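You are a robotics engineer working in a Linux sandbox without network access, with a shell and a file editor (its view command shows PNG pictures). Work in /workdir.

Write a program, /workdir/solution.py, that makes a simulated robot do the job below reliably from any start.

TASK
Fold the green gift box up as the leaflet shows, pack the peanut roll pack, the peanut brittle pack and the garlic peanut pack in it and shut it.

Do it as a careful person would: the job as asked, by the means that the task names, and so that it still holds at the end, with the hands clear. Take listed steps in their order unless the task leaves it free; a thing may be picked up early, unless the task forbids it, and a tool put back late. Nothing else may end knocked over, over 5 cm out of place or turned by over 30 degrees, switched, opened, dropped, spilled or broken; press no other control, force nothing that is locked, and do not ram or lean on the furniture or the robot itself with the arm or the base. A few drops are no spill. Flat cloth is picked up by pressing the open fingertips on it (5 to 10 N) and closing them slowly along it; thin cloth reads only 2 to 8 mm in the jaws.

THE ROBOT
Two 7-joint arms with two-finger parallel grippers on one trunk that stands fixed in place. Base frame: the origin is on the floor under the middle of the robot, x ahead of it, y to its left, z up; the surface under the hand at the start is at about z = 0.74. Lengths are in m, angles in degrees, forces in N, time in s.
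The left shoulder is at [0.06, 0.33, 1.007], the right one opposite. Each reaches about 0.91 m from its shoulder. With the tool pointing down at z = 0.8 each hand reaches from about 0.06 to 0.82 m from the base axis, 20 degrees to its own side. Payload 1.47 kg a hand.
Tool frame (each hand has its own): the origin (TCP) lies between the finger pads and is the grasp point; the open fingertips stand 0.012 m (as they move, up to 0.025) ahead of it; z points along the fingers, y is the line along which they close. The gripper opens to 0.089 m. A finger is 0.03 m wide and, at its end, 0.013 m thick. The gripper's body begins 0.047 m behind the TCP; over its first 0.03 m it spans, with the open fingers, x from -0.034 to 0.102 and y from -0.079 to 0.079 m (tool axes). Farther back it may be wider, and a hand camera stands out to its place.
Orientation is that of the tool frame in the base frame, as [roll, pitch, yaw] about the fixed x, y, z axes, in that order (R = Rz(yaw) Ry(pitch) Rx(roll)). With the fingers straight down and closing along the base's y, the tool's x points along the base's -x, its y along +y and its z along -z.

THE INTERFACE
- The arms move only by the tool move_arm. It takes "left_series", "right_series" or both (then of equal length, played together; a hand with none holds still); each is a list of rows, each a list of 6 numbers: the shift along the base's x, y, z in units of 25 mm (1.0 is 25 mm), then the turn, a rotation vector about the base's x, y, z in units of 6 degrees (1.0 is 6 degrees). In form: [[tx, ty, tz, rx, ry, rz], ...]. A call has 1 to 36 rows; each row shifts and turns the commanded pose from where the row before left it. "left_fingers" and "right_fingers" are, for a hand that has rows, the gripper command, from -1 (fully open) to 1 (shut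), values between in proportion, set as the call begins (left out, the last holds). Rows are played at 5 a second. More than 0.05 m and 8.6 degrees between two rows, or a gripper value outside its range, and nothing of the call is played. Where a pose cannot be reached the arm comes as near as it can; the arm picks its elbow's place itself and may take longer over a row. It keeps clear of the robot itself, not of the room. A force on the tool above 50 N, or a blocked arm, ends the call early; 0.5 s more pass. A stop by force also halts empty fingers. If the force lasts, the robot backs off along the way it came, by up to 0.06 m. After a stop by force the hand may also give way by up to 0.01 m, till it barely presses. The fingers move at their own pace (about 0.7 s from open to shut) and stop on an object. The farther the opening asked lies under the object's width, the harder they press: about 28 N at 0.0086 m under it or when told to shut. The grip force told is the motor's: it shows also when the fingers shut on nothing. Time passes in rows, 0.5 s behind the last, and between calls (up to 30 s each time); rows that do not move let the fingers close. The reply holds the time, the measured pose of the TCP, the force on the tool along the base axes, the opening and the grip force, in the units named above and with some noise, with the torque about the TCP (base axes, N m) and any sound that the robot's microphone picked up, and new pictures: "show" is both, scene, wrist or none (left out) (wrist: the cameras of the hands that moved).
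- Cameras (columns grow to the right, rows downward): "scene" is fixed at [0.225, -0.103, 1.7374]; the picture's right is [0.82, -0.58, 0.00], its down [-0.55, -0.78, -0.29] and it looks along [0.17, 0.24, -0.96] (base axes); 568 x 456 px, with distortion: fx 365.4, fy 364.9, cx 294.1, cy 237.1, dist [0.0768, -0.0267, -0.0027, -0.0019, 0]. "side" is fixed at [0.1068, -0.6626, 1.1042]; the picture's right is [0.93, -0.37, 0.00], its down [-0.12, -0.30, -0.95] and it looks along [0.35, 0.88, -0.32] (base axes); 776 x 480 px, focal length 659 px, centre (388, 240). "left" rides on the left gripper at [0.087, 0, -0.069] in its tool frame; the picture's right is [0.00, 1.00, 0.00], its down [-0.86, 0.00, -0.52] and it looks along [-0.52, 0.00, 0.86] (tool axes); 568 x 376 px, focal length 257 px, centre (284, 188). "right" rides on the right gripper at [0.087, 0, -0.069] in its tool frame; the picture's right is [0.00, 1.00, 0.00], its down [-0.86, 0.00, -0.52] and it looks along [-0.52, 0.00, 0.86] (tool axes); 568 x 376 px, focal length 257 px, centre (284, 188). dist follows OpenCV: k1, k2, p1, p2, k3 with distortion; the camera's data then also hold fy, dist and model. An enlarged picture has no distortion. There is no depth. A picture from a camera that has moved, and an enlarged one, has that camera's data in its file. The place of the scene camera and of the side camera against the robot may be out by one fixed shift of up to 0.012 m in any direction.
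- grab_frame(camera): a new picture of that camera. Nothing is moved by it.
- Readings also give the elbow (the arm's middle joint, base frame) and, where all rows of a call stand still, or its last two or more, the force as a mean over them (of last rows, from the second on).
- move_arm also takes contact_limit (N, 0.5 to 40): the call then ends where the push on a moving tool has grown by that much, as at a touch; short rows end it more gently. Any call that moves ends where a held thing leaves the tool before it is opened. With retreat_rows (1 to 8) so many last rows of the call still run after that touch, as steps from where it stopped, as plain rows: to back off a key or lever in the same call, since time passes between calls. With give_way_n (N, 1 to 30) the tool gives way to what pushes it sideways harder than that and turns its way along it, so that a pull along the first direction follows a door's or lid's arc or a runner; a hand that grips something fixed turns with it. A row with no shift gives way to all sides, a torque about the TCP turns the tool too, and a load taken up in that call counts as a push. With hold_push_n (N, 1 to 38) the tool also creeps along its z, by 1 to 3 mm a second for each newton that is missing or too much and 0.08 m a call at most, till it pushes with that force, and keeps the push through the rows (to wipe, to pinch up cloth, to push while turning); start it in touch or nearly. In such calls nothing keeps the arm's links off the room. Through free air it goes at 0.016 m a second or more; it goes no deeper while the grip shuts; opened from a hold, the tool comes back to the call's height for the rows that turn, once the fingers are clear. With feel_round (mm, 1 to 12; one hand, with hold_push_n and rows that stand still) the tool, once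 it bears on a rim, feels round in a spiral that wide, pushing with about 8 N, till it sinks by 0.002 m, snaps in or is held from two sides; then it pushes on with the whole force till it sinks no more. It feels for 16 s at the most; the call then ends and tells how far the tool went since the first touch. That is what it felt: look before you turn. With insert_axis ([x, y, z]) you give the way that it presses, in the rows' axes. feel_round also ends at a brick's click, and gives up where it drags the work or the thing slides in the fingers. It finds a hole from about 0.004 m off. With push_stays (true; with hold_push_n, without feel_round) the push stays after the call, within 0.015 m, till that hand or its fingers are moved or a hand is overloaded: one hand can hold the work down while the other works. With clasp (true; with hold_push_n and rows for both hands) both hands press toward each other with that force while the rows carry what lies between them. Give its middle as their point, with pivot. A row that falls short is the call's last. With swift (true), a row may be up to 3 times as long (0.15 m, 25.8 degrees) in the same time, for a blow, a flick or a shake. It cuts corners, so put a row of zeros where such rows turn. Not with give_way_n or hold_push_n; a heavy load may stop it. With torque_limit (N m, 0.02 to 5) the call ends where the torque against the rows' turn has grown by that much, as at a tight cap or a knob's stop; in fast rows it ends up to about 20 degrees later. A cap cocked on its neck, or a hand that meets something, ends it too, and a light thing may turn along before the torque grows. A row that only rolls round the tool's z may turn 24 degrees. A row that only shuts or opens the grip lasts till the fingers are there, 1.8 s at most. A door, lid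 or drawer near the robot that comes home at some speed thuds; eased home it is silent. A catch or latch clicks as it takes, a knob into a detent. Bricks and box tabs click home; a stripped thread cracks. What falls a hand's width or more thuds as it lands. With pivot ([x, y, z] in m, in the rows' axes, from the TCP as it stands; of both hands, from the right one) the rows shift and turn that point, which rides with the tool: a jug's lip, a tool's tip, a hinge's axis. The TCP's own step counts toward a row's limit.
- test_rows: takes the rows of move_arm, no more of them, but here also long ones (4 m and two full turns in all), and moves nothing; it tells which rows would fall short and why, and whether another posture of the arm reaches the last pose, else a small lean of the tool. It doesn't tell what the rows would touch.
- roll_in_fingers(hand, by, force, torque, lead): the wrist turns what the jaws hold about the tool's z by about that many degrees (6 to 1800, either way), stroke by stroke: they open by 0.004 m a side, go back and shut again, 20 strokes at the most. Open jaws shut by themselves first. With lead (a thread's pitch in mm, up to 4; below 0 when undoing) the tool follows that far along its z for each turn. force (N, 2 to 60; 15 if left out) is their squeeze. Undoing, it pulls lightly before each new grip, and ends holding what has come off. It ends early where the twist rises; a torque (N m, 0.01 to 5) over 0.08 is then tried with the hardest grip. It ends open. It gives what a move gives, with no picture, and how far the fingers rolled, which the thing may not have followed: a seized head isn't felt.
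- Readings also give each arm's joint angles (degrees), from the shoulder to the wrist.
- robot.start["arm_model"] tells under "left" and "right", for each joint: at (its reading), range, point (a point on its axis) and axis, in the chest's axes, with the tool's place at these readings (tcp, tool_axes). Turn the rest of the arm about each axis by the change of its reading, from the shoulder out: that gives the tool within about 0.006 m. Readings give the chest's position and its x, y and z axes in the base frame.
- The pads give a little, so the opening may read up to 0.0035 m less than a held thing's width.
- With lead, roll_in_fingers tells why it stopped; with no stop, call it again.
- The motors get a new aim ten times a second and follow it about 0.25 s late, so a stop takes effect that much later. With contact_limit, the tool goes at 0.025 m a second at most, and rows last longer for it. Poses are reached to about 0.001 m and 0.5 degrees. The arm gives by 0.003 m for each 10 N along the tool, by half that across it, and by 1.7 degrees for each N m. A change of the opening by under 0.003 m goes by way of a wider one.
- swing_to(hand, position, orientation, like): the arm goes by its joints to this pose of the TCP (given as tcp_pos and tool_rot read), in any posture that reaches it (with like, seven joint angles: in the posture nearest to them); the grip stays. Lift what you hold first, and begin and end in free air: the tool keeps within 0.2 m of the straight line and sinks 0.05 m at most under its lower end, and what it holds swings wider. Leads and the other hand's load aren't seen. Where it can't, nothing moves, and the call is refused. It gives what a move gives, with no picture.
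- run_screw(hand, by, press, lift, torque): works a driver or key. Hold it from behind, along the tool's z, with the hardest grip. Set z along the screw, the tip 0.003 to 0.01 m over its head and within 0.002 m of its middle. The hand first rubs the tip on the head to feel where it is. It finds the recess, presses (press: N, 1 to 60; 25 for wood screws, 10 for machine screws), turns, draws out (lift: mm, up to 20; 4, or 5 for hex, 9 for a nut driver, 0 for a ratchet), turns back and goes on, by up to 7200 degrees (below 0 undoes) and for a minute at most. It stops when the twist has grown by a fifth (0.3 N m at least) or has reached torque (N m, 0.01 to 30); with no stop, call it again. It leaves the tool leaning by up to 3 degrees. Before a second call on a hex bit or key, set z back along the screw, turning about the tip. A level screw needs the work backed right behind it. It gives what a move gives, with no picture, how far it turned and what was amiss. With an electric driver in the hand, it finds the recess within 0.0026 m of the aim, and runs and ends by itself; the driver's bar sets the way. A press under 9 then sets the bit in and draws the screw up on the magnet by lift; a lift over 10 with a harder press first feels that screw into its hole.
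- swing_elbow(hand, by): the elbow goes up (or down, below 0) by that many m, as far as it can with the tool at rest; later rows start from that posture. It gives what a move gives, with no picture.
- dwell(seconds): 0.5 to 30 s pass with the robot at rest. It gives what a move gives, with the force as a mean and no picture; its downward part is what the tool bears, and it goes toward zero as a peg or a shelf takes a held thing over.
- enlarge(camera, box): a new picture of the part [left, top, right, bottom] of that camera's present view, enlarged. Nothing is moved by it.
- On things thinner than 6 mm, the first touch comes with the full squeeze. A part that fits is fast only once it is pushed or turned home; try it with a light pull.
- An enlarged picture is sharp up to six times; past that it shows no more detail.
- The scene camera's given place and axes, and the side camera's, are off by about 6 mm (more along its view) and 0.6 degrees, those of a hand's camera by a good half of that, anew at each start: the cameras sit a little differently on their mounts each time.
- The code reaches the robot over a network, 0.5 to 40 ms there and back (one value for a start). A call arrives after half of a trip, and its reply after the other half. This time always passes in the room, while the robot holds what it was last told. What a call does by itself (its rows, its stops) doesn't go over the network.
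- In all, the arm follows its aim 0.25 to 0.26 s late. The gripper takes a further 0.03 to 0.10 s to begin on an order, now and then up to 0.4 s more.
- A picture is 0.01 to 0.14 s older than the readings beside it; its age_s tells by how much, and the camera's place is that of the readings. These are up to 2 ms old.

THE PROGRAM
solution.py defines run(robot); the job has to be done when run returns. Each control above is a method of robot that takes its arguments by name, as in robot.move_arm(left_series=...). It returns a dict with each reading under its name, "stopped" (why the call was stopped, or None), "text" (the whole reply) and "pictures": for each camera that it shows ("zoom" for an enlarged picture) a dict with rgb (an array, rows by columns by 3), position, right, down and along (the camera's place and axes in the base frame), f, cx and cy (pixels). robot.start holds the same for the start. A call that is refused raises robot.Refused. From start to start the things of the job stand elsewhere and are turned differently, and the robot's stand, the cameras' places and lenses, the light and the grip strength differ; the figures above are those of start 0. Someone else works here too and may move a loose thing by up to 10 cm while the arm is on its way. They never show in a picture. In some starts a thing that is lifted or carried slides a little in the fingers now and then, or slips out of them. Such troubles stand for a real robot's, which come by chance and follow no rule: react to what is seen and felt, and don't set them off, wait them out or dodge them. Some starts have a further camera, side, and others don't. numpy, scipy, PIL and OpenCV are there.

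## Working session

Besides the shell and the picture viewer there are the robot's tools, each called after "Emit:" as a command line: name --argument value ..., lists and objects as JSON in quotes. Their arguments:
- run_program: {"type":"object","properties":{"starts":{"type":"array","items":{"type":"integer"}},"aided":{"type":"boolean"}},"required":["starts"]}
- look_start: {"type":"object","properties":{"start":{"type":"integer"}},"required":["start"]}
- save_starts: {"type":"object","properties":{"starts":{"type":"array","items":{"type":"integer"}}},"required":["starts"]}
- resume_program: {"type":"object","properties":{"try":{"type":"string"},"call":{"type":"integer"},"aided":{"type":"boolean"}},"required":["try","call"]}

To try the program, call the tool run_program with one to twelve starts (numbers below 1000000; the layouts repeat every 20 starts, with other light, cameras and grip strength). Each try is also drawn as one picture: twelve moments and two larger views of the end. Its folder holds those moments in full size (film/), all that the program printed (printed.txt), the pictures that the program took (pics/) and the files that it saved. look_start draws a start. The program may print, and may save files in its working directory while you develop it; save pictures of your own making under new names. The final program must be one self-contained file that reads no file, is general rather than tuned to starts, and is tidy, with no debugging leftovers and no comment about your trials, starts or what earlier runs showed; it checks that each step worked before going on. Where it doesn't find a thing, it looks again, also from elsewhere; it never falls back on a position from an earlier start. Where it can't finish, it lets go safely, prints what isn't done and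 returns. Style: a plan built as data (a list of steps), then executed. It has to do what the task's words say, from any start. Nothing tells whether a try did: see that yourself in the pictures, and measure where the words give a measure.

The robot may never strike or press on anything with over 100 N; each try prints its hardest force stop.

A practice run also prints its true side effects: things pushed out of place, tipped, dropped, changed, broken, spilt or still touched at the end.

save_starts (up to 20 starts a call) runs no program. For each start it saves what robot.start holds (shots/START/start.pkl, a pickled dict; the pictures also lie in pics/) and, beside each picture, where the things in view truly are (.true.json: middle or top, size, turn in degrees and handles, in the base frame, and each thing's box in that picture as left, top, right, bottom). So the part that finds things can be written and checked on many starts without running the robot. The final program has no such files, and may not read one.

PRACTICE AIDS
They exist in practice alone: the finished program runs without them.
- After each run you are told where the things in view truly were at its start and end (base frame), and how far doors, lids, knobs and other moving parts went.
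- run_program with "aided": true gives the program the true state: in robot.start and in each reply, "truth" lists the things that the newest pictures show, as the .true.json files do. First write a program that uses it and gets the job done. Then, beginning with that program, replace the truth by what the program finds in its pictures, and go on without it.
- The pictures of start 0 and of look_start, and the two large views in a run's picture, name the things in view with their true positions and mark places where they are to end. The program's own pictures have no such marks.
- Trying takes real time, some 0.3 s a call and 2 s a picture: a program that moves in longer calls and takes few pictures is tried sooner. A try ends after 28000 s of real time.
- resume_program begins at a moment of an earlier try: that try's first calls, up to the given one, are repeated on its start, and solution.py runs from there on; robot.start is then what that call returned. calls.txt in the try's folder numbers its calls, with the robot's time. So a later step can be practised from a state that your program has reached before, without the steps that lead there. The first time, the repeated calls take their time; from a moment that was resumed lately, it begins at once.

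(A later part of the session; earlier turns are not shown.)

Emit:
run_program --starts '[271828,314165,577213,1029,1034,1036]' --aided true

```text
start 271828: the program ran to its end; ended at 1213 s after 516 calls; force stops 0; side effects: none; picture: runs/080_start271828/film.png
truly, at the start (base frame, m): green gift box middle [0.563, 0.14, 0.741], turned -26.0 degrees; peanut roll pack middle [0.61, -0.249, 0.754], turned 152.0 degrees; green gift box inside top [0.564, 0.144, 0.742], turned -26.0 degrees; peanut brittle pack middle [0.569, -0.32, 0.754], turned 149.0 degrees; garlic peanut pack middle [0.527, -0.391, 0.754], turned 146.0 degrees; green gift box left front ear middle [0.425, 0.118, 0.741], turned to -0.0 degrees (shut 90.0, open 0.0); green gift box front wall middle [0.527, 0.067, 0.741], turned to 0.0 degrees (shut 90.0, open 0.0); green gift box left outer wall middle [0.453, 0.194, 0.741], turned to -0.0 degrees (shut 90.0, open 0.0); green gift box left wall top middle [0.426, 0.207, 0.741], turned to 0.0 degrees (shut 90.0, open 0.0); green gift box left inner wall middle [0.398, 0.221, 0.741], turned to 0.0 degrees (shut 90.0, open 0.0); green gift box left back ear middle [0.496, 0.263, 0.741], turned to 0.0 degrees (shut 90.0, open 0.0); green gift box back wall middle [0.599, 0.214, 0.741], turned to -0.0 degrees (shut 90.0, open 0.0); green gift box right front ear middle [0.63, 0.017, 0.741], turned to -0.0 degrees (shut 90.0, open 0.0); green gift box right outer wall middle [0.672, 0.086, 0.741], turned to -0.0 degrees (shut 90.0, open 0.0); green gift box left lid wing middle [0.54, 0.334, 0.741], turned to 0.0 degrees (shut 90.0, open 0.0); green gift box right wall top middle [0.7, 0.072, 0.741], turned to 0.0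 degrees (shut 90.0, open 0.0)
truly, at the end (base frame, m): green gift box middle [0.468, 0.061, 0.741], turned -82.0 degrees; peanut roll pack middle [0.466, 0.11, 0.752], turned -173.0 degrees; green gift box inside top [0.472, 0.061, 0.742], turned -82.0 degrees; peanut brittle pack middle [0.472, 0.07, 0.752], turned -173.0 degrees; garlic peanut pack middle [0.48, 0.01, 0.752], turned -172.0 degrees; green gift box left wall top middle [0.455, 0.151, 0.798], turned to 86.4 degrees (shut 90.0, open 0.0); green gift box left back ear middle [0.486, 0.155, 0.769], turned to 89.5 degrees (shut 90.0, open 0.0); green gift box right wall top middle [0.481, -0.03, 0.798], turned to 84.5 degrees (shut 90.0, open 0.0); green gift box left lid wing middle [0.458, 0.144, 0.776], turned to 93.2 degrees (shut 90.0, open 0.0); green gift box lid middle [0.471, 0.061, 0.797], turned to 92.5 degrees (shut 90.0, open 0.0); green gift box left inner wall middle [0.455, 0.148, 0.77], turned to 92.8 degrees (shut 90.0, open 0.0); green gift box left outer wall middle [0.455, 0.153, 0.77], turned to 89.5 degrees (shut 90.0, open 0.0); green gift box tuck flap middle [0.418, 0.053, 0.771], turned to 86.6 degrees (shut 90.0, open 0.0); green gift box front wall middle [0.414, 0.053, 0.769], turned to 86.8 degrees (shut 90.0, open 0.0); green gift box right front ear middle [0.45, -0.034, 0.769], turned to 89.4 degrees (shut 90.0, open 0.0); green gift box back wall middle [0.522, 0.068, 0.77], turned to 88.3 degrees (shut 90.0, open 0.0)
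truly, parts that move: green gift box left front ear turns from 90 (shut) to 0 (open) degrees: -0 at the start, -9.9 to 148.5 on the way, 89.4 at the end; green gift box front wall turns from 90 (shut) to 0 (open) degrees: 0 at the start, 0 to 148.9 on the way, 86.8 at the end; green gift box left outer wall turns from 90 (shut) to 0 (open) degrees: -0 at the start, -0.2 to 93.5 on the way, 89.5 at the end; green gift box left wall top turns from 90 (shut) to 0 (open) degrees: 0 at the start, -2.9 to 88.1 on the way, 86.4 at the end; green gift box left inner wall turns from 90 (shut) to 0 (open) degrees: 0 at the start, 0 to 139.4 on the way, 92.8 at the end; green gift box left back ear turns from 90 (shut) to 0 (open) degrees: 0 at the start, -9.9 to 149.9 on the way, 89.5 at the end; green gift box back wall turns from 90 (shut) to 0 (open) degrees: -0 at the start, -0.1 to 148.1 on the way, 88.3 at the end; green gift box right front ear turns from 90 (shut) to 0 (open) degrees: -0 at the start, -9.9 to 148.1 on the way, 89.4 at the end
The box is folded, packed and shut.

start 314165: the program ran to its end; ended at 1228 s after 535 calls; force stops 0; side effects: none; picture: runs/080_start314165/film.png
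truly, at the start (base frame, m): green gift box middle [0.468, 0.118, 0.741], turned -73.0 degrees; peanut roll pack middle [0.457, -0.369, 0.754], turned -22.0 degrees; green gift box inside top [0.472, 0.119, 0.742], turned -73.0 degrees; peanut brittle pack middle [0.491, -0.294, 0.754], turned -25.0 degrees; garlic peanut pack middle [0.524, -0.219, 0.754], turned -28.0 degrees; green gift box front wall middle [0.39, 0.095, 0.741], turned to 0.0 degrees (shut 90.0, open 0.0); green gift box right front ear middle [0.423, -0.014, 0.741], turned to -0.0 degrees (shut 90.0, open 0.0); snack tray middle [0.491, -0.294, 0.746], turned -24.0 degrees; green gift box right outer wall middle [0.503, 0.001, 0.741], turned to -0.0 degrees (shut 90.0, open 0.0); green gift box right wall top middle [0.511, -0.028, 0.741], turned to 0.0 degrees (shut 90.0, open 0.0); green gift box left front ear middle [0.358, 0.205, 0.741], turned to -0.0 degrees (shut 90.0, open 0.0); green gift box right inner wall middle [0.52, -0.057, 0.741], turned to 0.0 degrees (shut 90.0, open 0.0); green gift box back wall middle [0.547, 0.141, 0.741], turned to -0.0 degrees (shut 90.0, open 0.0); green gift box left outer wall middle [0.433, 0.235, 0.741], turned to -0.0 degrees (shut 90.0, open 0.0); green gift box right back ear middle [0.577, 0.031, 0.741], turned to 0.0 degrees (shut 90.0, open 0.0); green gift box left wall top middle [0.424, 0.265, 0.741], turned to 0.0 degrees (shut 90.0, open 0.0)
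truly, at the end (base frame, m): green gift box middle [0.478, 0.062, 0.741], turned -87.0 degrees; peanut roll pack middle [0.484, 0.115, 0.752], turned 180.0 degrees; green gift box inside top [0.482, 0.063, 0.742], turned -87.0 degrees; peanut brittle pack middle [0.486, 0.074, 0.752], turned 0.0 degrees; garlic peanut pack middle [0.48, 0.015, 0.752], turned 1.0 degrees; green gift box left wall top middle [0.472, 0.154, 0.798], turned to 86.2 degrees (shut 90.0, open 0.0); green gift box right wall top middle [0.483, -0.029, 0.798], turned to 84.5 degrees (shut 90.0, open 0.0); green gift box left back ear middle [0.504, 0.155, 0.769], turned to 89.4 degrees (shut 90.0, open 0.0); green gift box left lid wing middle [0.476, 0.148, 0.775], turned to 89.0 degrees (shut 90.0, open 0.0); green gift box lid middle [0.482, 0.063, 0.796], turned to 95.6 degrees (shut 90.0, open 0.0); green gift box left inner wall middle [0.472, 0.151, 0.77], turned to 93.1 degrees (shut 90.0, open 0.0); green gift box left outer wall middle [0.472, 0.156, 0.77], turned to 89.5 degrees (shut 90.0, open 0.0); green gift box front wall middle [0.425, 0.059, 0.769], turned to 90.9 degrees (shut 90.0, open 0.0); green gift box tuck flap middle [0.428, 0.059, 0.768], turned to 83.6 degrees (shut 90.0, open 0.0); green gift box right front ear middle [0.453, -0.03, 0.767], turned to 89.5 degrees (shut 90.0, open 0.0); green gift box left front ear middle [0.443, 0.152, 0.767], turned to 89.5 degrees (shut 90.0, open 0.0)
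truly, parts that move: green gift box front wall turns from 90 (shut) to 0 (open) degrees: 0 at the start, 0 to 148.3 on the way, 90.9 at the end; green gift box right front ear turns from 90 (shut) to 0 (open) degrees: -0 at the start, -8.7 to 146.5 on the way, 89.5 at the end; green gift box right outer wall turns from 90 (shut) to 0 (open) degrees: -0 at the start, -2.5 to 90.5 on the way, 89.6 at the end; green gift box right wall top turns from 90 (shut) to 0 (open) degrees: 0 at the start, -2.9 to 87.4 on the way, 84.5 at the end; green gift box left front ear turns from 90 (shut) to 0 (open) degrees: -0 at the start, -8.7 to 150.6 on the way, 89.5 at the end; green gift box right inner wall turns from 90 (shut) to 0 (open) degrees: 0 at the start, 0 to 134.4 on the way, 95.3 at the end; green gift box back wall turns from 90 (shut) to 0 (open) degrees: -0 at the start, -0.1 to 148.1 on the way, 86.6 at the end; green gift box left outer wall turns from 90 (shut) to 0 (open) degrees: -0 at the start, -0.1 to 92.8 on the way, 89.5 at the end
The box is folded, packed and shut.

start 577213: the program ran to its end; ended at 1268 s after 542 calls; force stops 0; side effects: none; picture: runs/080_start577213/film.png
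truly, at the start (base frame, m): green gift box middle [0.382, -0.005, 0.741], turned -121.0 degrees; peanut roll pack middle [0.512, -0.275, 0.755], turned 113.0 degrees; green gift box inside top [0.385, -0.007, 0.742], turned -121.0 degrees; peanut brittle pack middle [0.435, -0.304, 0.755], turned 110.0 degrees; garlic peanut pack middle [0.358, -0.333, 0.755], turned 107.0 degrees; snack tray middle [0.435, -0.304, 0.747], turned 111.0 degrees; green gift box back wall middle [0.452, -0.048, 0.741], turned to 0.0 degrees (shut 90.0, open 0.0); green gift box lid middle [0.521, -0.09, 0.741], turned to -0.1 degrees (shut 90.0, open 0.0); green gift box left back ear middle [0.51, 0.051, 0.741], turned to -0.0 degrees (shut 90.0, open 0.0); green gift box left lid wing middle [0.577, 0.0, 0.741], turned to -0.0 degrees (shut 90.0, open 0.0); green gift box tuck flap middle [0.587, -0.13, 0.741], turned to 0.0 degrees (shut 90.0, open 0.0); green gift box left outer wall middle [0.445, 0.099, 0.741], turned to 0.0 degrees (shut 90.0, open 0.0); green gift box right lid wing middle [0.467, -0.181, 0.741], turned to -0.1 degrees (shut 90.0, open 0.0); green gift box left wall top middle [0.461, 0.126, 0.741], turned to 0.0 degrees (shut 90.0, open 0.0); green gift box right back ear middle [0.391, -0.144, 0.741], turned to -0.0 degrees (shut 90.0, open 0.0); large pastry sheet middle [0.694, -0.37, 0.756]
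truly, at the end (base frame, m): green gift box middle [0.453, 0.052, 0.741], turned -81.0 degrees; peanut roll pack middle [0.45, 0.105, 0.752], turned -171.0 degrees; green gift box inside top [0.457, 0.053, 0.742], turned -81.0 degrees; peanut brittle pack middle [0.445, 0.062, 0.752], turned 10.0 degrees; garlic peanut pack middle [0.465, 0.004, 0.752], turned 9.0 degrees; green gift box left wall top middle [0.439, 0.143, 0.798], turned to 86.6 degrees (shut 90.0, open 0.0); green gift box left back ear middle [0.47, 0.147, 0.769], turned to 89.4 degrees (shut 90.0, open 0.0); green gift box right wall top middle [0.467, -0.038, 0.798], turned to 84.2 degrees (shut 90.0, open 0.0); green gift box left lid wing middle [0.442, 0.136, 0.776], turned to 93.4 degrees (shut 90.0, open 0.0); green gift box lid middle [0.457, 0.053, 0.798], turned to 93.2 degrees (shut 90.0, open 0.0); green gift box left inner wall middle [0.439, 0.14, 0.77], turned to 92.6 degrees (shut 90.0, open 0.0); green gift box left outer wall middle [0.438, 0.145, 0.77], turned to 89.5 degrees (shut 90.0, open 0.0); green gift box tuck flap middle [0.403, 0.045, 0.772], turned to 85.8 degrees (shut 90.0, open 0.0); green gift box front wall middle [0.398, 0.044, 0.769], turned to 86.6 degrees (shut 90.0, open 0.0); green gift box right front ear middle [0.436, -0.043, 0.769], turned to 89.4 degrees (shut 90.0, open 0.0); green gift box back wall middle [0.507, 0.061, 0.77], turned to 87.2 degrees (shut 90.0, open 0.0)
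truly, parts that move: green gift box back wall turns from 90 (shut) to 0 (open) degrees: 0 at the start, 0 to 149.8 on the way, 87.2 at the end; green gift box lid turns from 90 (shut) to 0 (open) degrees: -0.1 at the start, -53.9 to 97 on the way, 93.2 at the end; green gift box left back ear turns from 90 (shut) to 0 (open) degrees: -0 at the start, -11.8 to 146.6 on the way, 89.4 at the end; green gift box left lid wing turns from 90 (shut) to 0 (open) degrees: -0 at the start, -1.6 to 157.5 on the way, 93.4 at the end; green gift box tuck flap turns from 90 (shut) to 0 (open) degrees: 0 at the start, -31.1 to 132.6 on the way, 85.8 at the end; green gift box left outer wall turns from 90 (shut) to 0 (open) degrees: 0 at the start, -0.1 to 92.8 on the way, 89.5 at the end; green gift box right lid wing turns from 90 (shut) to 0 (open) degrees: -0.1 at the start, -0.1 to 151.2 on the way, 89.7 at the end; green gift box left wall top turns from 90 (shut) to 0 (open) degrees: 0 at the start, -2.9 to 88.3 on the way, 86.6 at the end
The box is folded, packed and shut.

start 1029: the program ran to its end; ended at 1195 s after 520 calls; force stops 0; side effects: none; picture: runs/080_start1029/film.png
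truly, at the start (base frame, m): green gift box middle [0.54, 0.117, 0.741], turned -52.0 degrees; peanut roll pack middle [0.665, -0.211, 0.754], turned -173.0 degrees; green gift box inside top [0.543, 0.12, 0.742], turned -52.0 degrees; peanut brittle pack middle [0.672, -0.293, 0.754], turned -176.0 degrees; garlic peanut pack middle [0.678, -0.374, 0.754], turned -179.0 degrees; green gift box left front ear middle [0.406, 0.157, 0.741], turned to -0.0 degrees (shut 90.0, open 0.0); green gift box left outer wall middle [0.464, 0.213, 0.741], turned to -0.0 degrees (shut 90.0, open 0.0); green gift box left wall top middle [0.445, 0.237, 0.741], turned to 0.0 degrees (shut 90.0, open 0.0); green gift box front wall middle [0.476, 0.067, 0.741], turned to 0.0 degrees (shut 90.0, open 0.0); green gift box left inner wall middle [0.426, 0.261, 0.741], turned to 0.0 degrees (shut 90.0, open 0.0); green gift box left back ear middle [0.532, 0.257, 0.741], turned to 0.0 degrees (shut 90.0, open 0.0); green gift box back wall middle [0.604, 0.168, 0.741], turned to -0.0 degrees (shut 90.0, open 0.0); green gift box right front ear middle [0.548, -0.022, 0.741], turned to -0.0 degrees (shut 90.0, open 0.0); green gift box left lid wing middle [0.602, 0.303, 0.741], turned to 0.0 degrees (shut 90.0, open 0.0); green gift box right outer wall middle [0.615, 0.022, 0.741], turned to -0.0 degrees (shut 90.0, open 0.0); green gift box lid middle [0.667, 0.219, 0.741], turned to -0.0 degrees (shut 90.0, open 0.0)
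truly, at the end (base frame, m): green gift box middle [0.471, 0.051, 0.741], turned -83.0 degrees; peanut roll pack middle [0.469, 0.105, 0.752], turned -175.0 degrees; green gift box inside top [0.475, 0.052, 0.742], turned -83.0 degrees; peanut brittle pack middle [0.479, 0.065, 0.752], turned -175.0 degrees; garlic peanut pack middle [0.485, 0.006, 0.752], turned -175.0 degrees; green gift box left wall top middle [0.46, 0.142, 0.798], turned to 86.1 degrees (shut 90.0, open 0.0); green gift box right wall top middle [0.482, -0.039, 0.798], turned to 84.6 degrees (shut 90.0, open 0.0); green gift box left back ear middle [0.491, 0.145, 0.769], turned to 89.5 degrees (shut 90.0, open 0.0); green gift box left lid wing middle [0.463, 0.136, 0.775], turned to 89.0 degrees (shut 90.0, open 0.0); green gift box lid middle [0.474, 0.052, 0.796], turned to 93.7 degrees (shut 90.0, open 0.0); green gift box left inner wall middle [0.461, 0.139, 0.77], turned to 93.2 degrees (shut 90.0, open 0.0); green gift box left outer wall middle [0.46, 0.144, 0.77], turned to 89.5 degrees (shut 90.0, open 0.0); green gift box front wall middle [0.416, 0.045, 0.769], turned to 87.2 degrees (shut 90.0, open 0.0); green gift box tuck flap middle [0.421, 0.046, 0.769], turned to 85.6 degrees (shut 90.0, open 0.0); green gift box right front ear middle [0.45, -0.043, 0.769], turned to 89.5 degrees (shut 90.0, open 0.0); green gift box left front ear middle [0.429, 0.138, 0.769], turned to 89.4 degrees (shut 90.0, open 0.0)
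truly, parts that move: green gift box left front ear turns from 90 (shut) to 0 (open) degrees: -0 at the start, -9.6 to 149.9 on the way, 89.4 at the end; green gift box left outer wall turns from 90 (shut) to 0 (open) degrees: -0 at the start, -0.1 to 93.6 on the way, 89.5 at the end; green gift box left wall top turns from 90 (shut) to 0 (open) degrees: 0 at the start, -3 to 87.8 on the way, 86.1 at the end; green gift box front wall turns from 90 (shut) to 0 (open) degrees: 0 at the start, 0 to 148.5 on the way, 87.2 at the end; green gift box left inner wall turns from 90 (shut) to 0 (open) degrees: 0 at the start, 0 to 139 on the way, 93.2 at the end; green gift box left back ear turns from 90 (shut) to 0 (open) degrees: 0 at the start, -10.3 to 150.1 on the way, 89.5 at the end; green gift box back wall turns from 90 (shut) to 0 (open) degrees: -0 at the start, -0.1 to 148.7 on the way, 88.3 at the end; green gift box right front ear turns from 90 (shut) to 0 (open) degrees: -0 at the start, -9.6 to 153.1 on the way, 89.5 at the end
The box is folded, packed and shut.

start 1034: the program ran to its end; ended at 1267 s after 538 calls; force stops 0; side effects: none; picture: runs/080_start1034/film.png
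truly, at the start (base frame, m): green gift box middle [0.393, 0.303, 0.741], turned -46.0 degrees; peanut roll pack middle [0.389, -0.213, 0.754], turned -26.0 degrees; green gift box inside top [0.396, 0.305, 0.742], turned -46.0 degrees; peanut brittle pack middle [0.427, -0.14, 0.754], turned -29.0 degrees; garlic peanut pack middle [0.466, -0.068, 0.754], turned -32.0 degrees; snack tray middle [0.427, -0.14, 0.746], turned -28.0 degrees; green gift box lid middle [0.51, 0.416, 0.741], turned to -0.0 degrees (shut 90.0, open 0.0); green gift box back wall middle [0.452, 0.36, 0.741], turned to -0.0 degrees (shut 90.0, open 0.0); green gift box tuck flap middle [0.566, 0.47, 0.741], turned to -0.0 degrees (shut 90.0, open 0.0); green gift box right lid wing middle [0.585, 0.34, 0.741], turned to 0.0 degrees (shut 90.0, open 0.0); green gift box left lid wing middle [0.437, 0.493, 0.741], turned to 0.0 degrees (shut 90.0, open 0.0); green gift box right back ear middle [0.53, 0.276, 0.741], turned to 0.0 degrees (shut 90.0, open 0.0); green gift box left back ear middle [0.371, 0.441, 0.741], turned to 0.0 degrees (shut 90.0, open 0.0); green gift box right outer wall middle [0.478, 0.215, 0.741], turned to -0.0 degrees (shut 90.0, open 0.0); green gift box left outer wall middle [0.308, 0.391, 0.741], turned to -0.0 degrees (shut 90.0, open 0.0); green gift box right front ear middle [0.414, 0.165, 0.741], turned to -0.0 degrees (shut 90.0, open 0.0)
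truly, at the end (base frame, m): green gift box middle [0.503, 0.132, 0.741], turned -84.0 degrees; peanut roll pack middle [0.505, 0.184, 0.752], turned -174.0 degrees; green gift box inside top [0.507, 0.132, 0.742], turned -84.0 degrees; peanut brittle pack middle [0.51, 0.143, 0.752], turned -174.0 degrees; garlic peanut pack middle [0.515, 0.086, 0.752], turned 5.0 degrees; green gift box left wall top middle [0.494, 0.223, 0.798], turned to 88.9 degrees (shut 90.0, open 0.0); green gift box right wall top middle [0.512, 0.041, 0.798], turned to 86.0 degrees (shut 90.0, open 0.0); green gift box left back ear middle [0.525, 0.226, 0.768], turned to 89.5 degrees (shut 90.0, open 0.0); green gift box left lid wing middle [0.496, 0.216, 0.775], turned to 91.6 degrees (shut 90.0, open 0.0); green gift box lid middle [0.505, 0.132, 0.797], turned to 92.7 degrees (shut 90.0, open 0.0); green gift box left outer wall middle [0.494, 0.225, 0.77], turned to 89.5 degrees (shut 90.0, open 0.0); green gift box left inner wall middle [0.495, 0.22, 0.77], turned to 90.4 degrees (shut 90.0, open 0.0); green gift box front wall middle [0.449, 0.127, 0.769], turned to 87.5 degrees (shut 90.0, open 0.0); green gift box tuck flap middle [0.453, 0.127, 0.77], turned to 86.6 degrees (shut 90.0, open 0.0); green gift box right front ear middle [0.481, 0.038, 0.769], turned to 89.5 degrees (shut 90.0, open 0.0); green gift box left front ear middle [0.463, 0.22, 0.769], turned to 89.4 degrees (shut 90.0, open 0.0)
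truly, parts that move: green gift box lid turns from 90 (shut) to 0 (open) degrees: -0 at the start, -54.6 to 96.2 on the way, 92.7 at the end; green gift box back wall turns from 90 (shut) to 0 (open) degrees: -0 at the start, -0.2 to 151 on the way, 88.8 at the end; green gift box tuck flap turns from 90 (shut) to 0 (open) degrees: -0 at the start, -36.3 to 132.9 on the way, 86.6 at the end; green gift box right lid wing turns from 90 (shut) to 0 (open) degrees: 0 at the start, 0 to 153.1 on the way, 89.1 at the end; green gift box left lid wing turns from 90 (shut) to 0 (open) degrees: 0 at the start, -0.7 to 153.4 on the way, 91.6 at the end; green gift box right back ear turns from 90 (shut) to 0 (open) degrees: 0 at the start, -13 to 153.5 on the way, 89.5 at the end; green gift box left back ear turns from 90 (shut) to 0 (open) degrees: 0 at the start, -13 to 151.8 on the way, 89.5 at the end; green gift box right outer wall turns from 90 (shut) to 0 (open) degrees: -0 at the start, -2.2 to 90.4 on the way, 89.5 at the end
The box is folded, packed and shut.

start 1036: the program ran to its end; ended at 1025 s after 481 calls; force stops 1, the hardest at 58 N; side effects: gb front is still touched; gb flap is still touched; picture: runs/080_start1036/film.png
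truly, at the start (base frame, m): green gift box middle [0.371, 0.064, 0.741], turned -79.0 degrees; peanut roll pack middle [0.399, -0.278, 0.754], turned -94.0 degrees; green gift box inside top [0.375, 0.065, 0.742], turned -79.0 degrees; peanut brittle pack middle [0.48, -0.286, 0.754], turned -97.0 degrees; garlic peanut pack middle [0.562, -0.295, 0.754], turned -100.0 degrees; green gift box back wall middle [0.451, 0.081, 0.741], turned to -0.0 degrees (shut 90.0, open 0.0); green gift box lid middle [0.531, 0.096, 0.741], turned to -0.0 degrees (shut 90.0, open 0.0); green gift box right back ear middle [0.472, -0.032, 0.741], turned to 0.0 degrees (shut 90.0, open 0.0); green gift box left back ear middle [0.427, 0.192, 0.741], turned to 0.0 degrees (shut 90.0, open 0.0); green gift box right lid wing middle [0.553, -0.007, 0.741], turned to 0.0 degrees (shut 90.0, open 0.0); green gift box left lid wing middle [0.511, 0.201, 0.741], turned to 0.0 degrees (shut 90.0, open 0.0); green gift box right outer wall middle [0.395, -0.055, 0.741], turned to -0.0 degrees (shut 90.0, open 0.0); green gift box left outer wall middle [0.347, 0.184, 0.741], turned to -0.0 degrees (shut 90.0, open 0.0); green gift box tuck flap middle [0.607, 0.112, 0.741], turned to -0.0 degrees (shut 90.0, open 0.0); green gift box front wall middle [0.291, 0.048, 0.741], turned to 0.0 degrees (shut 90.0, open 0.0); green gift box right wall top middle [0.401, -0.085, 0.741], turned to 0.0 degrees (shut 90.0, open 0.0)
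truly, at the end (base frame, m): green gift box middle [0.413, 0.043, 0.78], turned -83.0 degrees; peanut roll pack middle [0.427, -0.281, 0.754], turned -94.0 degrees; green gift box inside top [0.416, 0.043, 0.778], turned -83.0 degrees; peanut brittle pack middle [0.48, -0.286, 0.754], turned -97.0 degrees; garlic peanut pack middle [0.561, -0.295, 0.754], turned -100.0 degrees; green gift box tuck flap middle [0.565, 0.06, 0.872], turned to 54.2 degrees (shut 90.0, open 0.0); green gift box front wall middle [0.398, 0.041, 0.838], turned to 91.3 degrees (shut 90.0, open 0.0); green gift box lid middle [0.532, 0.056, 0.81], turned to 8.8 degrees (shut 90.0, open 0.0); green gift box right front ear middle [0.423, -0.048, 0.82], turned to 89.5 degrees (shut 90.0, open 0.0); green gift box left front ear middle [0.402, 0.133, 0.82], turned to 89.5 degrees (shut 90.0, open 0.0); green gift box right inner wall middle [0.445, -0.043, 0.8], turned to 94.2 degrees (shut 90.0, open 0.0); green gift box right wall top middle [0.465, -0.043, 0.819], turned to 85.2 degrees (shut 90.0, open 0.0); green gift box right outer wall middle [0.445, -0.048, 0.799], turned to 89.6 degrees (shut 90.0, open 0.0); green gift box left lid wing middle [0.521, 0.162, 0.811], turned to -1.1 degrees (shut 90.0, open 0.0); green gift box left inner wall middle [0.424, 0.133, 0.8], turned to 92.0 degrees (shut 90.0, open 0.0); green gift box left wall top middle [0.444, 0.138, 0.819], turned to 87.3 degrees (shut 90.0, open 0.0)
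truly, parts that move: green gift box back wall turns from 90 (shut) to 0 (open) degrees: -0 at the start, -0.1 to 149.5 on the way, 83.8 at the end; green gift box lid turns from 90 (shut) to 0 (open) degrees: -0 at the start, -1.6 to 13.1 on the way, 8.8 at the end; green gift box right back ear turns from 90 (shut) to 0 (open) degrees: 0 at the start, -11.6 to 154.2 on the way, 89.4 at the end; green gift box left back ear turns from 90 (shut) to 0 (open) degrees: 0 at the start, -11.6 to 153.9 on the way, 89.4 at the end; green gift box right lid wing turns from 90 (shut) to 0 (open) degrees: 0 at the start, 0 to 0.1 on the way, 0.1 at the end; green gift box left lid wing turns from 90 (shut) to 0 (open) degrees: 0 at the start, -1.3 to 0.1 on the way, -1.1 at the end; green gift box right outer wall turns from 90 (shut) to 0 (open) degrees: -0 at the start, -0.2 to 90.5 on the way, 89.6 at the end; green gift box left outer wall turns from 90 (shut) to 0 (open) degrees: -0 at the start, -0.1 to 92.8 on the way, 89.5 at the end
Trying to put the roll pack in the box: the fingers do not pass round the roll pack.
Trying to put the roll pack in the box: the fingers do not pass round the roll pack.
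Trying to put the roll pack in the box: the fingers do not pass round the roll pack.
Trying to put the roll pack in the box: the fingers do not pass round the roll pack.
Trying to put the roll pack in the box: the fingers do not pass round the roll pack.
Trying to put the roll pack in the box: the fingers do not pass round the roll pack.
Stopped: I could not put the roll pack in the box. Not done: put the roll pack in the box; put the brittle pack in the box; put the garlic pack in the box; fold the right lid wing; fold the left lid wing; fold the tuck flap; shut the lid; press the lid home.
```

```bash
cd /workdir && cp dev/solution077.py solution.py; for d in runs/080_*; do echo "== $d"; cat $d/log.txt; done
```

```text
== runs/080_start1029
seen {'front': np.float64(88.4), 'back': np.float64(84.6), 'lid': np.float64(92.6), 'tuck': np.float64(85.0)}
end t=1055 F=85.8 L=96.7 T=82.2 z0.796 z0.768
wait t=1086 F=85.8 L=96.7 T=82.2 z0.796 z0.768
wait t=1117 F=85.8 L=96.7 T=82.2 z0.796 z0.768
0.002 [-0.1  0.4  0.3] [-0.2  0.6 -0.4]
-0.001 [-0.4  1.8 -0.4] [ 0.7 -2.1  0.5]
-0.003 [-1.5  3.5 -1.4] [ 0.1 -3.5 -0.4]
in t=1133 F=86.9 B=87.9 L=94.1 T=85.1 z0.796 z0.769
out t=1163 F=87.2 L=93.7 T=85.6 z0.796 z0.769
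seen {'front': np.float64(90.2), 'back': np.float64(87.9), 'lid': np.float64(91.5), 'tuck': np.float64(85.0)}
wait t=1195 F=87.2 L=93.7 T=85.6 z0.796 z0.769
== runs/080_start1034
seen {'front': np.float64(87.7), 'back': np.float64(97.1), 'lid': np.float64(95.2), 'tuck': np.float64(87.5)}
end t=1126 F=85.9 L=95.9 T=83.0 z0.796 z0.769
wait t=1158 F=85.9 L=95.9 T=83.0 z0.796 z0.769
wait t=1188 F=85.9 L=95.9 T=83.0 z0.796 z0.769
0.002 [0.6 0.7 0. ] [ 0.4 -0.5 -0.7]
-0.001 [ 0.2  2.1 -0.4] [ 0.4 -2.   0.5]
-0.003 [-0.2  4.  -0.1] [ 0.7 -4.3  1.6]
in t=1206 F=87.3 B=88.5 L=93.1 T=86.2 z0.797 z0.770
out t=1236 F=87.5 L=92.7 T=86.6 z0.797 z0.770
seen {'front': np.float64(89.6), 'back': np.float64(99.2), 'lid': np.float64(95.2), 'tuck': np.float64(89.4)}
wait t=1267 F=87.5 L=92.7 T=86.6 z0.797 z0.770
== runs/080_start1036
seen {'front': np.float64(92.7), 'back': np.float64(84.8), 'lid': np.float64(-2.7), 'tuck': np.float64(7.6)}
end t=954 F=91.3 L=-0.7 T=6.0 z0.850 z0.927
wait t=985 F=91.3 L=-0.7 T=6.0 z0.850 z0.927
wait t=1015 F=91.3 L=-0.7 T=6.0 z0.850 z0.927
halt stopped in row 6 (right hand): the force on the tool passed its limit at 58 N (the readings are from after the stop); the commanded pose is now the measured one
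== runs/080_start271828
seen {'front': np.float64(88.4), 'back': np.float64(96.6), 'lid': np.float64(95.4), 'tuck': np.float64(87.1)}
end t=1074 F=85.2 L=95.3 T=83.5 z0.797 z0.770
wait t=1105 F=85.2 L=95.3 T=83.5 z0.797 z0.770
wait t=1135 F=85.2 L=95.3 T=83.5 z0.797 z0.770
0.002 [ 0.9 -0.4  0.3] [-0.6  0.5 -0.3]
-0.001 [ 0.8  3.9 -1. ] [-0.2 -3.8  1.6]
-0.003 [-0.8  3.6 -1. ] [-0.1 -2.4 -0.1]
in t=1153 F=86.6 B=87.9 L=93.0 T=86.0 z0.797 z0.771
out t=1181 F=86.8 B=88.3 L=92.5 T=86.6 z0.797 z0.771
seen {'front': np.float64(89.9), 'back': np.float64(98.5), 'lid': np.float64(95.2), 'tuck': np.float64(89.0)}
wait t=1213 F=86.8 B=88.3 L=92.5 T=86.6 z0.797 z0.771
== runs/080_start314165
seen {'front': np.float64(93.7), 'back': np.float64(97.1), 'lid': np.float64(92.3), 'tuck': np.float64(88.9)}
end t=1090 F=90.7 L=95.9 T=83.2 z0.796 z0.768
wait t=1121 F=90.7 L=95.9 T=83.2 z0.796 z0.768
wait t=1152 F=90.7 L=95.9 T=83.2 z0.796 z0.768
0.002 [ 0.3 -0.   0.4] [-0.5  0.5 -0.2]
-0.001 [-0.1  1.2  0.1] [ 0.3 -1.2 -0.1]
-0.003 [-0.1  3.  -0.5] [ 0.4 -3.4  1.6]
in t=1168 F=90.7 B=86.4 L=95.9 T=83.3 z0.796 z0.768
out t=1197 F=90.9 L=95.6 T=83.6 z0.796 z0.768
seen {'front': np.float64(93.7), 'back': np.float64(97.1), 'lid': np.float64(92.2), 'tuck': np.float64(89.4)}
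wait t=1228 F=90.9 L=95.6 T=83.6 z0.796 z0.768
== runs/080_start577213
seen {'front': np.float64(88.4), 'back': np.float64(95.6), 'lid': np.float64(95.6), 'tuck': np.float64(87.9)}
end t=1130 F=85.2 L=95.3 T=83.4 z0.797 z0.771
wait t=1161 F=85.2 L=95.3 T=83.4 z0.797 z0.771
wait t=1192 F=85.2 L=95.3 T=83.4 z0.797 z0.771
0.002 [ 0.5  1.5 -0.3] [-0.6 -0.6 -0.2]
-0.001 [-0.9  2.8 -0.6] [ 1.3 -2.1  0.2]
-0.003 [-0.5  3.3 -0.2] [ 0.2 -3.8  0.1]
in t=1208 F=86.4 B=86.8 L=93.7 T=85.3 z0.797 z0.772
out t=1236 F=86.6 B=87.2 L=93.2 T=85.8 z0.798 z0.772
seen {'front': np.float64(90.1), 'back': np.float64(96.7), 'lid': np.float64(94.8), 'tuck': np.float64(89.1)}
wait t=1268 F=86.6 B=87.2 L=93.2 T=85.8 z0.798 z0.772
```

```bash
cd /workdir && sed -n 792,872p solution.py && sed -n 1453,1548p solution.py && ls runs/080_start1036/pics | grep png | tail -40 | tr '\n' ' '; tail -130 runs/080_start1036/calls.txt | head -50 | tr '\n' ';'; cat runs/077_start1036/printed.txt
```

```text
# ---------------------------------------------------------------- packing

PACK_LEAN = 8
GRIP_ABOVE_FOOT = 0.007
SEATS = {'roll': -0.044, 'brittle': 0.018, 'garlic': 0.047}


def grip_on(size, foot, az):
    return Pose((foot[0], foot[1], foot[2] + GRIP_ABOVE_FOOT), az, (PACK_LEAN * cos(az), PACK_LEAN * sin(az)),
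                between_tips(size[1]))


def check_held(rig, name, size):
    if not size[1] - 0.006 < rig.opening('right') < size[1] + 0.006:
        raise Halt(f'the {name} pack is not between the fingers')


def slide_clear(rig, top):
    """Slides the pack whose top is there away from whatever one of the fingertips has come down on."""
    rig.move({'right': shifted(rig.present('right'), 0, 0, -0.002)}, rest=3)
    across = rig.tool('right')[1][:, 1]
    blocked = np.sign(np.cross(across, (0, 0, 1)) @ rig.reply['right_torque'])
    shut = top._replace(tip=TIP)
    rig.move({'right': shifted(top, 0, 0, 0.025)}, step=0.01)
    rig.move({'right': shifted(shut, 0, 0, 0.008)}, step=0.004, grip={'right': 0}, trim=True)
    if rig.move({'right': shifted(shut, 0, 0, -0.004)}, step=0.003, contact_limit=3):
        away = -0.025 * blocked * about_z(-rig.frame[2]) @ across
        rig.move({'right': shifted(rig.present('right'), *away[:2], 0)}, step=0.004, hold_push_n=4, trim=True)
    rig.trail.clear()


def pick_pack(job, name):
    """Looks at the pack again from just above it, till it is still where it was last seen, and takes it."""
    rig, pack = job.rig, job.search_for(name)
    for _ in range(4):
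        pose = min((grip_on(pack.size, pack.foot, pack.yaw + k) for k in (0, 180)),
                   key=lambda pose: strain('right', pose, np.array([WORLD]))[0])
        rig.hover({'right': rig.local(pose)}, {'right': pack.size[1] + 0.02}, over=0.06)
        before, pack = pack, find_pack(job.view('right'), name) or job.search_for(name)
        if np.linalg.norm(pack.foot - before.foot) < 0.008 and abs(wrap(2 * (pack.yaw - before.yaw))) < 20:
            break
    else:
        raise Halt(f'the {name} pack does not stay in its place')
    pose = rig.local(grip_on(pack.size, pack.foot, pose.az + wrap(2 * (pack.yaw - pose.az)) / 2))
    rig.move({'right': shifted(pose, 0, 0, 0.04)}, step=0.01)
    if rig.move({'right': pose}, step=0.005, contact_limit=5) and rig.measured('right', pose.tip)[2] > 0.017:
        slide_clear(rig, pose._replace(point=pose.point + vec(0, 0, pack.size[2] - GRIP_ABOVE_FOOT)))
        raise Halt(f'the fingers do not pass round the {name} pack')
    rig.grip(right=pack.size[1] - 0.01)
    check_held(rig, name, pack.size)
    rig.move({'right': [shifted(pose, 0, 0, 0.02), at_height(pose, 0.1)]}, step=0.015, rest=2)
    return pack.size


def stow_pack(job, name):
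    rig, x = job.rig, SEATS[name]
    rig.move({'left': aside(rig, 'left')})
    size = pick_pack(job, name)
    job.handled.add(name)
    # Beside a side wall the hand leans away from it, so that its knuckles pass over the wall.
    seat = grip_on(size, (x, 0.003, CARD + 0.08 * abs(x)), -90)._replace(lean=(-230 * x, -PACK_LEAN))
    try:
        for pose in (shifted(seat, 0.11 - x, -0.04, 0.09), shifted(seat, 0, -0.012, 0.085), shifted(seat, 0, 0, 0.068)):
            check_held(rig, name, size)
            rig.move({'right': pose}, step=0.025, spin=6, trim=True)
        check_held(rig, name, size)
    except Halt:
        if rig.opening('right') < size[1] - 0.006:
            rig.trail.clear()
        raise
    # The pack goes against the back wall, to leave a gap for the tuck flap.
    down_and_back = [shifted(seat, 0, 0, 0.008), shifted(seat, 0, 0.009, 0.005)]
    if not rig.move({'right': down_and_back}, step=0.005, contact_limit=4):
        rig.move({'right': shifted(seat, 0, 0.008, -0.001)}, step=0.002, contact_limit=3)
    if rig.measured('right')[2] > seat.point[2] + 0.03:
        raise Halt(f'the {name} pack does not go down into the box')
    rig.grip(right=size[1] + 0.004)
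    rig.trail.clear()
    rig.move({'right': backed(rig.present('right'), 0.075)}, step=0.01)




TRAY_FLOOR = 0.004
ON_EDGE = (PACK_SIZE[0], PACK_SIZE[2], PACK_SIZE[1])
CUBE = np.array([(x, y, z) for x in (-0.5, 0.5) for y in (-0.5, 0.5) for z in (0, 1)])
Pack = namedtuple('Pack', 'foot yaw size match')


def pack_colour(view, name):
    """The pixels in the colour of a pack: the roll is yellow, the brittle red and the garlic peanuts white."""
    hue, saturation, value = np.moveaxis(cv2.cvtColor(view.colours, cv2.COLOR_RGB2HSV), 2, 0)
    mask = {'roll': (hue > 36) & (hue < 66) & (saturation > 0.3),
            'brittle': (np.abs(wrap(hue + 4)) < 15) & (saturation > 0.4),
            'garlic': (saturation < 0.25) & (view.brightness > 80)}[name]
    mask = cv2.medianBlur((mask & (value > 66)).astype(np.uint8), 3)
    return cv2.morphologyEx(mask, cv2.MORPH_CLOSE, np.ones((5, 5)))


def shared_area(first, second):
    """The share of two convex outlines' joint area that lies in both."""
    common = cv2.intersectConvexConvex(first, second)[0]
    return common / (cv2.contourArea(first) + cv2.contourArea(second) - common)


def find_pack(view, name):
    """The patch of the pack's colour that has its shape best, lying flat or on its edge; None if there is none."""
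    fits = []
    for patch in cv2.findContours(pack_colour(view, name), cv2.RETR_EXTERNAL, cv2.CHAIN_APPROX_SIMPLE)[0]:
        patch = cv2.convexHull(patch).astype(np.float32)
        middle, sides, angle = cv2.minAreaRect(1000 * view.on_level(patch[:, 0], 0.015)[:, :2].astype(np.float32))
        if not (28 < min(sides) < 85 and 70 < max(sides) < 135 and 200 < middle[0] < 850 and abs(middle[1]) < 550):
            continue
        # The sides of a pack may be too dark to show its colour.
        for size, part, favour in ((PACK_SIZE, CUBE, 1), (PACK_SIZE, CUBE[1::2], 1), (ON_EDGE, CUBE, 0.85)):
            def misfit(place):
                corners = (part * size) @ about_z(place[2]).T + vec(*place[:2] / 1000, TABLE + TRAY_FLOOR)
                return -shared_area(cv2.convexHull(view.pixels(corners).astype(np.float32)), patch)

            start = vec(*middle, angle + 90 * (sides[1] > sides[0]))
            fit = optimize.minimize(misfit, start, method='Nelder-Mead', options={
                'initial_simplex': start + np.r_[np.zeros((1, 3)), 6 * np.eye(3)], 'xatol': 0.1, 'fatol': 0.001})
            fits.append(Pack(vec(*fit.x[:2] / 1000, TRAY_FLOOR), fit.x[2], size, -fit.fun * favour))
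    return max((pack for pack in fits if pack.match > 0.72), key=lambda pack: pack.match, default=None)


def packs_inside(views, frame):
    """The names of the packs that the pictures show in the box."""
    def area(view, name):
        patches = cv2.morphologyEx(pack_colour(view, name), cv2.MORPH_OPEN, np.ones((5, 5)))
        rows, columns = np.nonzero(patches & view.clear)
        points = (view.on_level(np.c_[columns, rows], 0.022) - vec(*frame[:2], 0)) @ about_z(frame[2])
        points = points[(np.abs(points[:, 0]) < 0.09) & (np.abs(points[:, 1]) < 0.055)]
        return len(np.unique(np.round(points[:, :2] / 0.004), axis=0)) * 0.004 ** 2

    return {name for name in SEATS if max(area(view, name) for view in views) > 0.3 * PACK_SIZE[0] * PACK_SIZE[1]}


def free_table(views, state, before=None):
    """For each cell of the map, whether it is bare wood or lies under the box.

    A map from `before` changes only where two pictures agree.
    """
    cells = np.stack(np.meshgrid(*map(np.arange, MAP_SHAPE), indexing='ij'), axis=-1)
    points = np.concatenate([MAP_ORIGIN + MAP_CELL * cells, np.full((*MAP_SHAPE, 1), TABLE)], axis=-1)
    box = np.zeros(MAP_SHAPE, np.uint8)
    for polygon in np.split((CORNERS.at(state)[:, :2] - MAP_ORIGIN) / MAP_CELL, CORNERS.breaks):
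        fill(box, polygon[:, ::-1])
    gap = MAP_CELL * ndimage.distance_transform_edt(1 - box)
    votes = np.zeros(MAP_SHAPE)
    for view in views:
        pixels = view.pixels(points)
        seen = sample(view.past_box(state), pixels) > 0
        chroma = np.stack([sample(view.chroma[..., k], pixels) for k in (0, 1)], axis=-1)
        beside = seen & (gap > 0.01) & (gap < 0.04)
        if np.count_nonzero(beside) > 200:
            wood = np.all(np.abs(chroma - np.median(chroma[beside], axis=0)) < (0.13, 0.17), axis=-1)
            brightness = sample(view.brightness, pixels)
            lit = brightness > (0.55 if before is None else 0.2) * np.median(brightness[beside])
            votes += seen * np.where(wood & lit, 1, -0.8)
    if before is not None:
        taken, bare = (ndimage.binary_opening(agreed, np.ones((4, 4))) for agreed in (votes < -1, votes > 1))
        return before & ~taken | bare & (before.mean(axis=1) > 0.3)[:, None]
    free = ndimage.binary_opening((votes > 0) | (gap < np.where(votes < 0, 0.008, 0.025)), np.ones((3, 3)))
    free[:np.argmax(free[:, 110:220].mean(axis=1) > 0.6)] = False
    return free


# ---------------------------------------------------------------- the job

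SURVEY = [{'left': Pose((0.42, 0.32, 0.32), 195), 'right': Pose((0.42, -0.04, 0.32), 165)},
          {'left': Pose((0.47, 0.32, HIGH), 0), 'right': Pose((0.47, -0.04, HIGH), 0)}]
PACK_LOOKOUTS = [Pose((x, y, HIGH), az) for x, y, az in (
    (0.42, -0.22, 175), (0.55, -0.27, 180), (0.33, -0.3, 170), (0.42, -0.02, 150), (0.47, -0.2, 0))]

EARS = [3 + i for i, name in enumerate(HINGES) if name.endswith('ear')]

319_left.png 320_right.png 349_left.png 350_right.png 363_left.png 364_right.png 389_left.png 390_right.png 403_left.png 404_right.png 407_right.png 411_right.png 423_left.png 424_right.png 427_right.png 431_right.png 442_left.png 443_right.png 447_right.png 451_right.png 462_left.png 463_right.png 466_right.png 470_right.png 482_left.png 483_right.png 486_right.png 490_right.png 501_left.png 502_right.png 506_right.png 510_right.png 521_left.png 522_right.png 524_left.png 525_right.png 528_left.png 529_right.png 531_left.png 532_right.png 352 765.2 s move_arm;353 768.0 s swing_to;354 768.0 s grab_frame;355 768.1 s grab_frame;356 770.5 s move_arm;357 773.0 s move_arm;358 773.0 s grab_frame;359 776.3 s swing_to;360 777.6 s move_arm;361 780.1 s move_arm;362 780.2 s grab_frame;363 781.4 s move_arm;364 783.3 s move_arm;365 784.7 s move_arm;366 785.8 s move_arm;367 787.8 s move_arm;368 789.1 s move_arm;369 791.5 s move_arm;370 794.4 s move_arm;371 796.4 s move_arm;372 799.3 s swing_to;373 799.3 s grab_frame;374 799.4 s grab_frame;375 801.7 s move_arm;376 803.5 s move_arm;377 803.5 s grab_frame;378 807.0 s swing_to;379 808.3 s move_arm;380 810.1 s move_arm;381 810.1 s grab_frame;382 811.2 s move_arm;383 813.2 s move_arm;384 814.6 s move_arm;385 815.7 s move_arm;386 817.7 s move_arm;387 819.1 s move_arm;388 821.5 s move_arm;389 824.2 s move_arm;390 826.2 s move_arm;391 829.6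 s swing_to;392 829.6 s grab_frame;393 829.7 s grab_frame;394 832.2 s move_arm;395 834.0 s move_arm;396 834.0 s grab_frame;397 837.4 s swing_to;398 838.7 s move_arm;399 841.2 s move_arm;400 841.3 s grab_frame;401 842.3 s move_arm;The box is folded, packed and shut.
```

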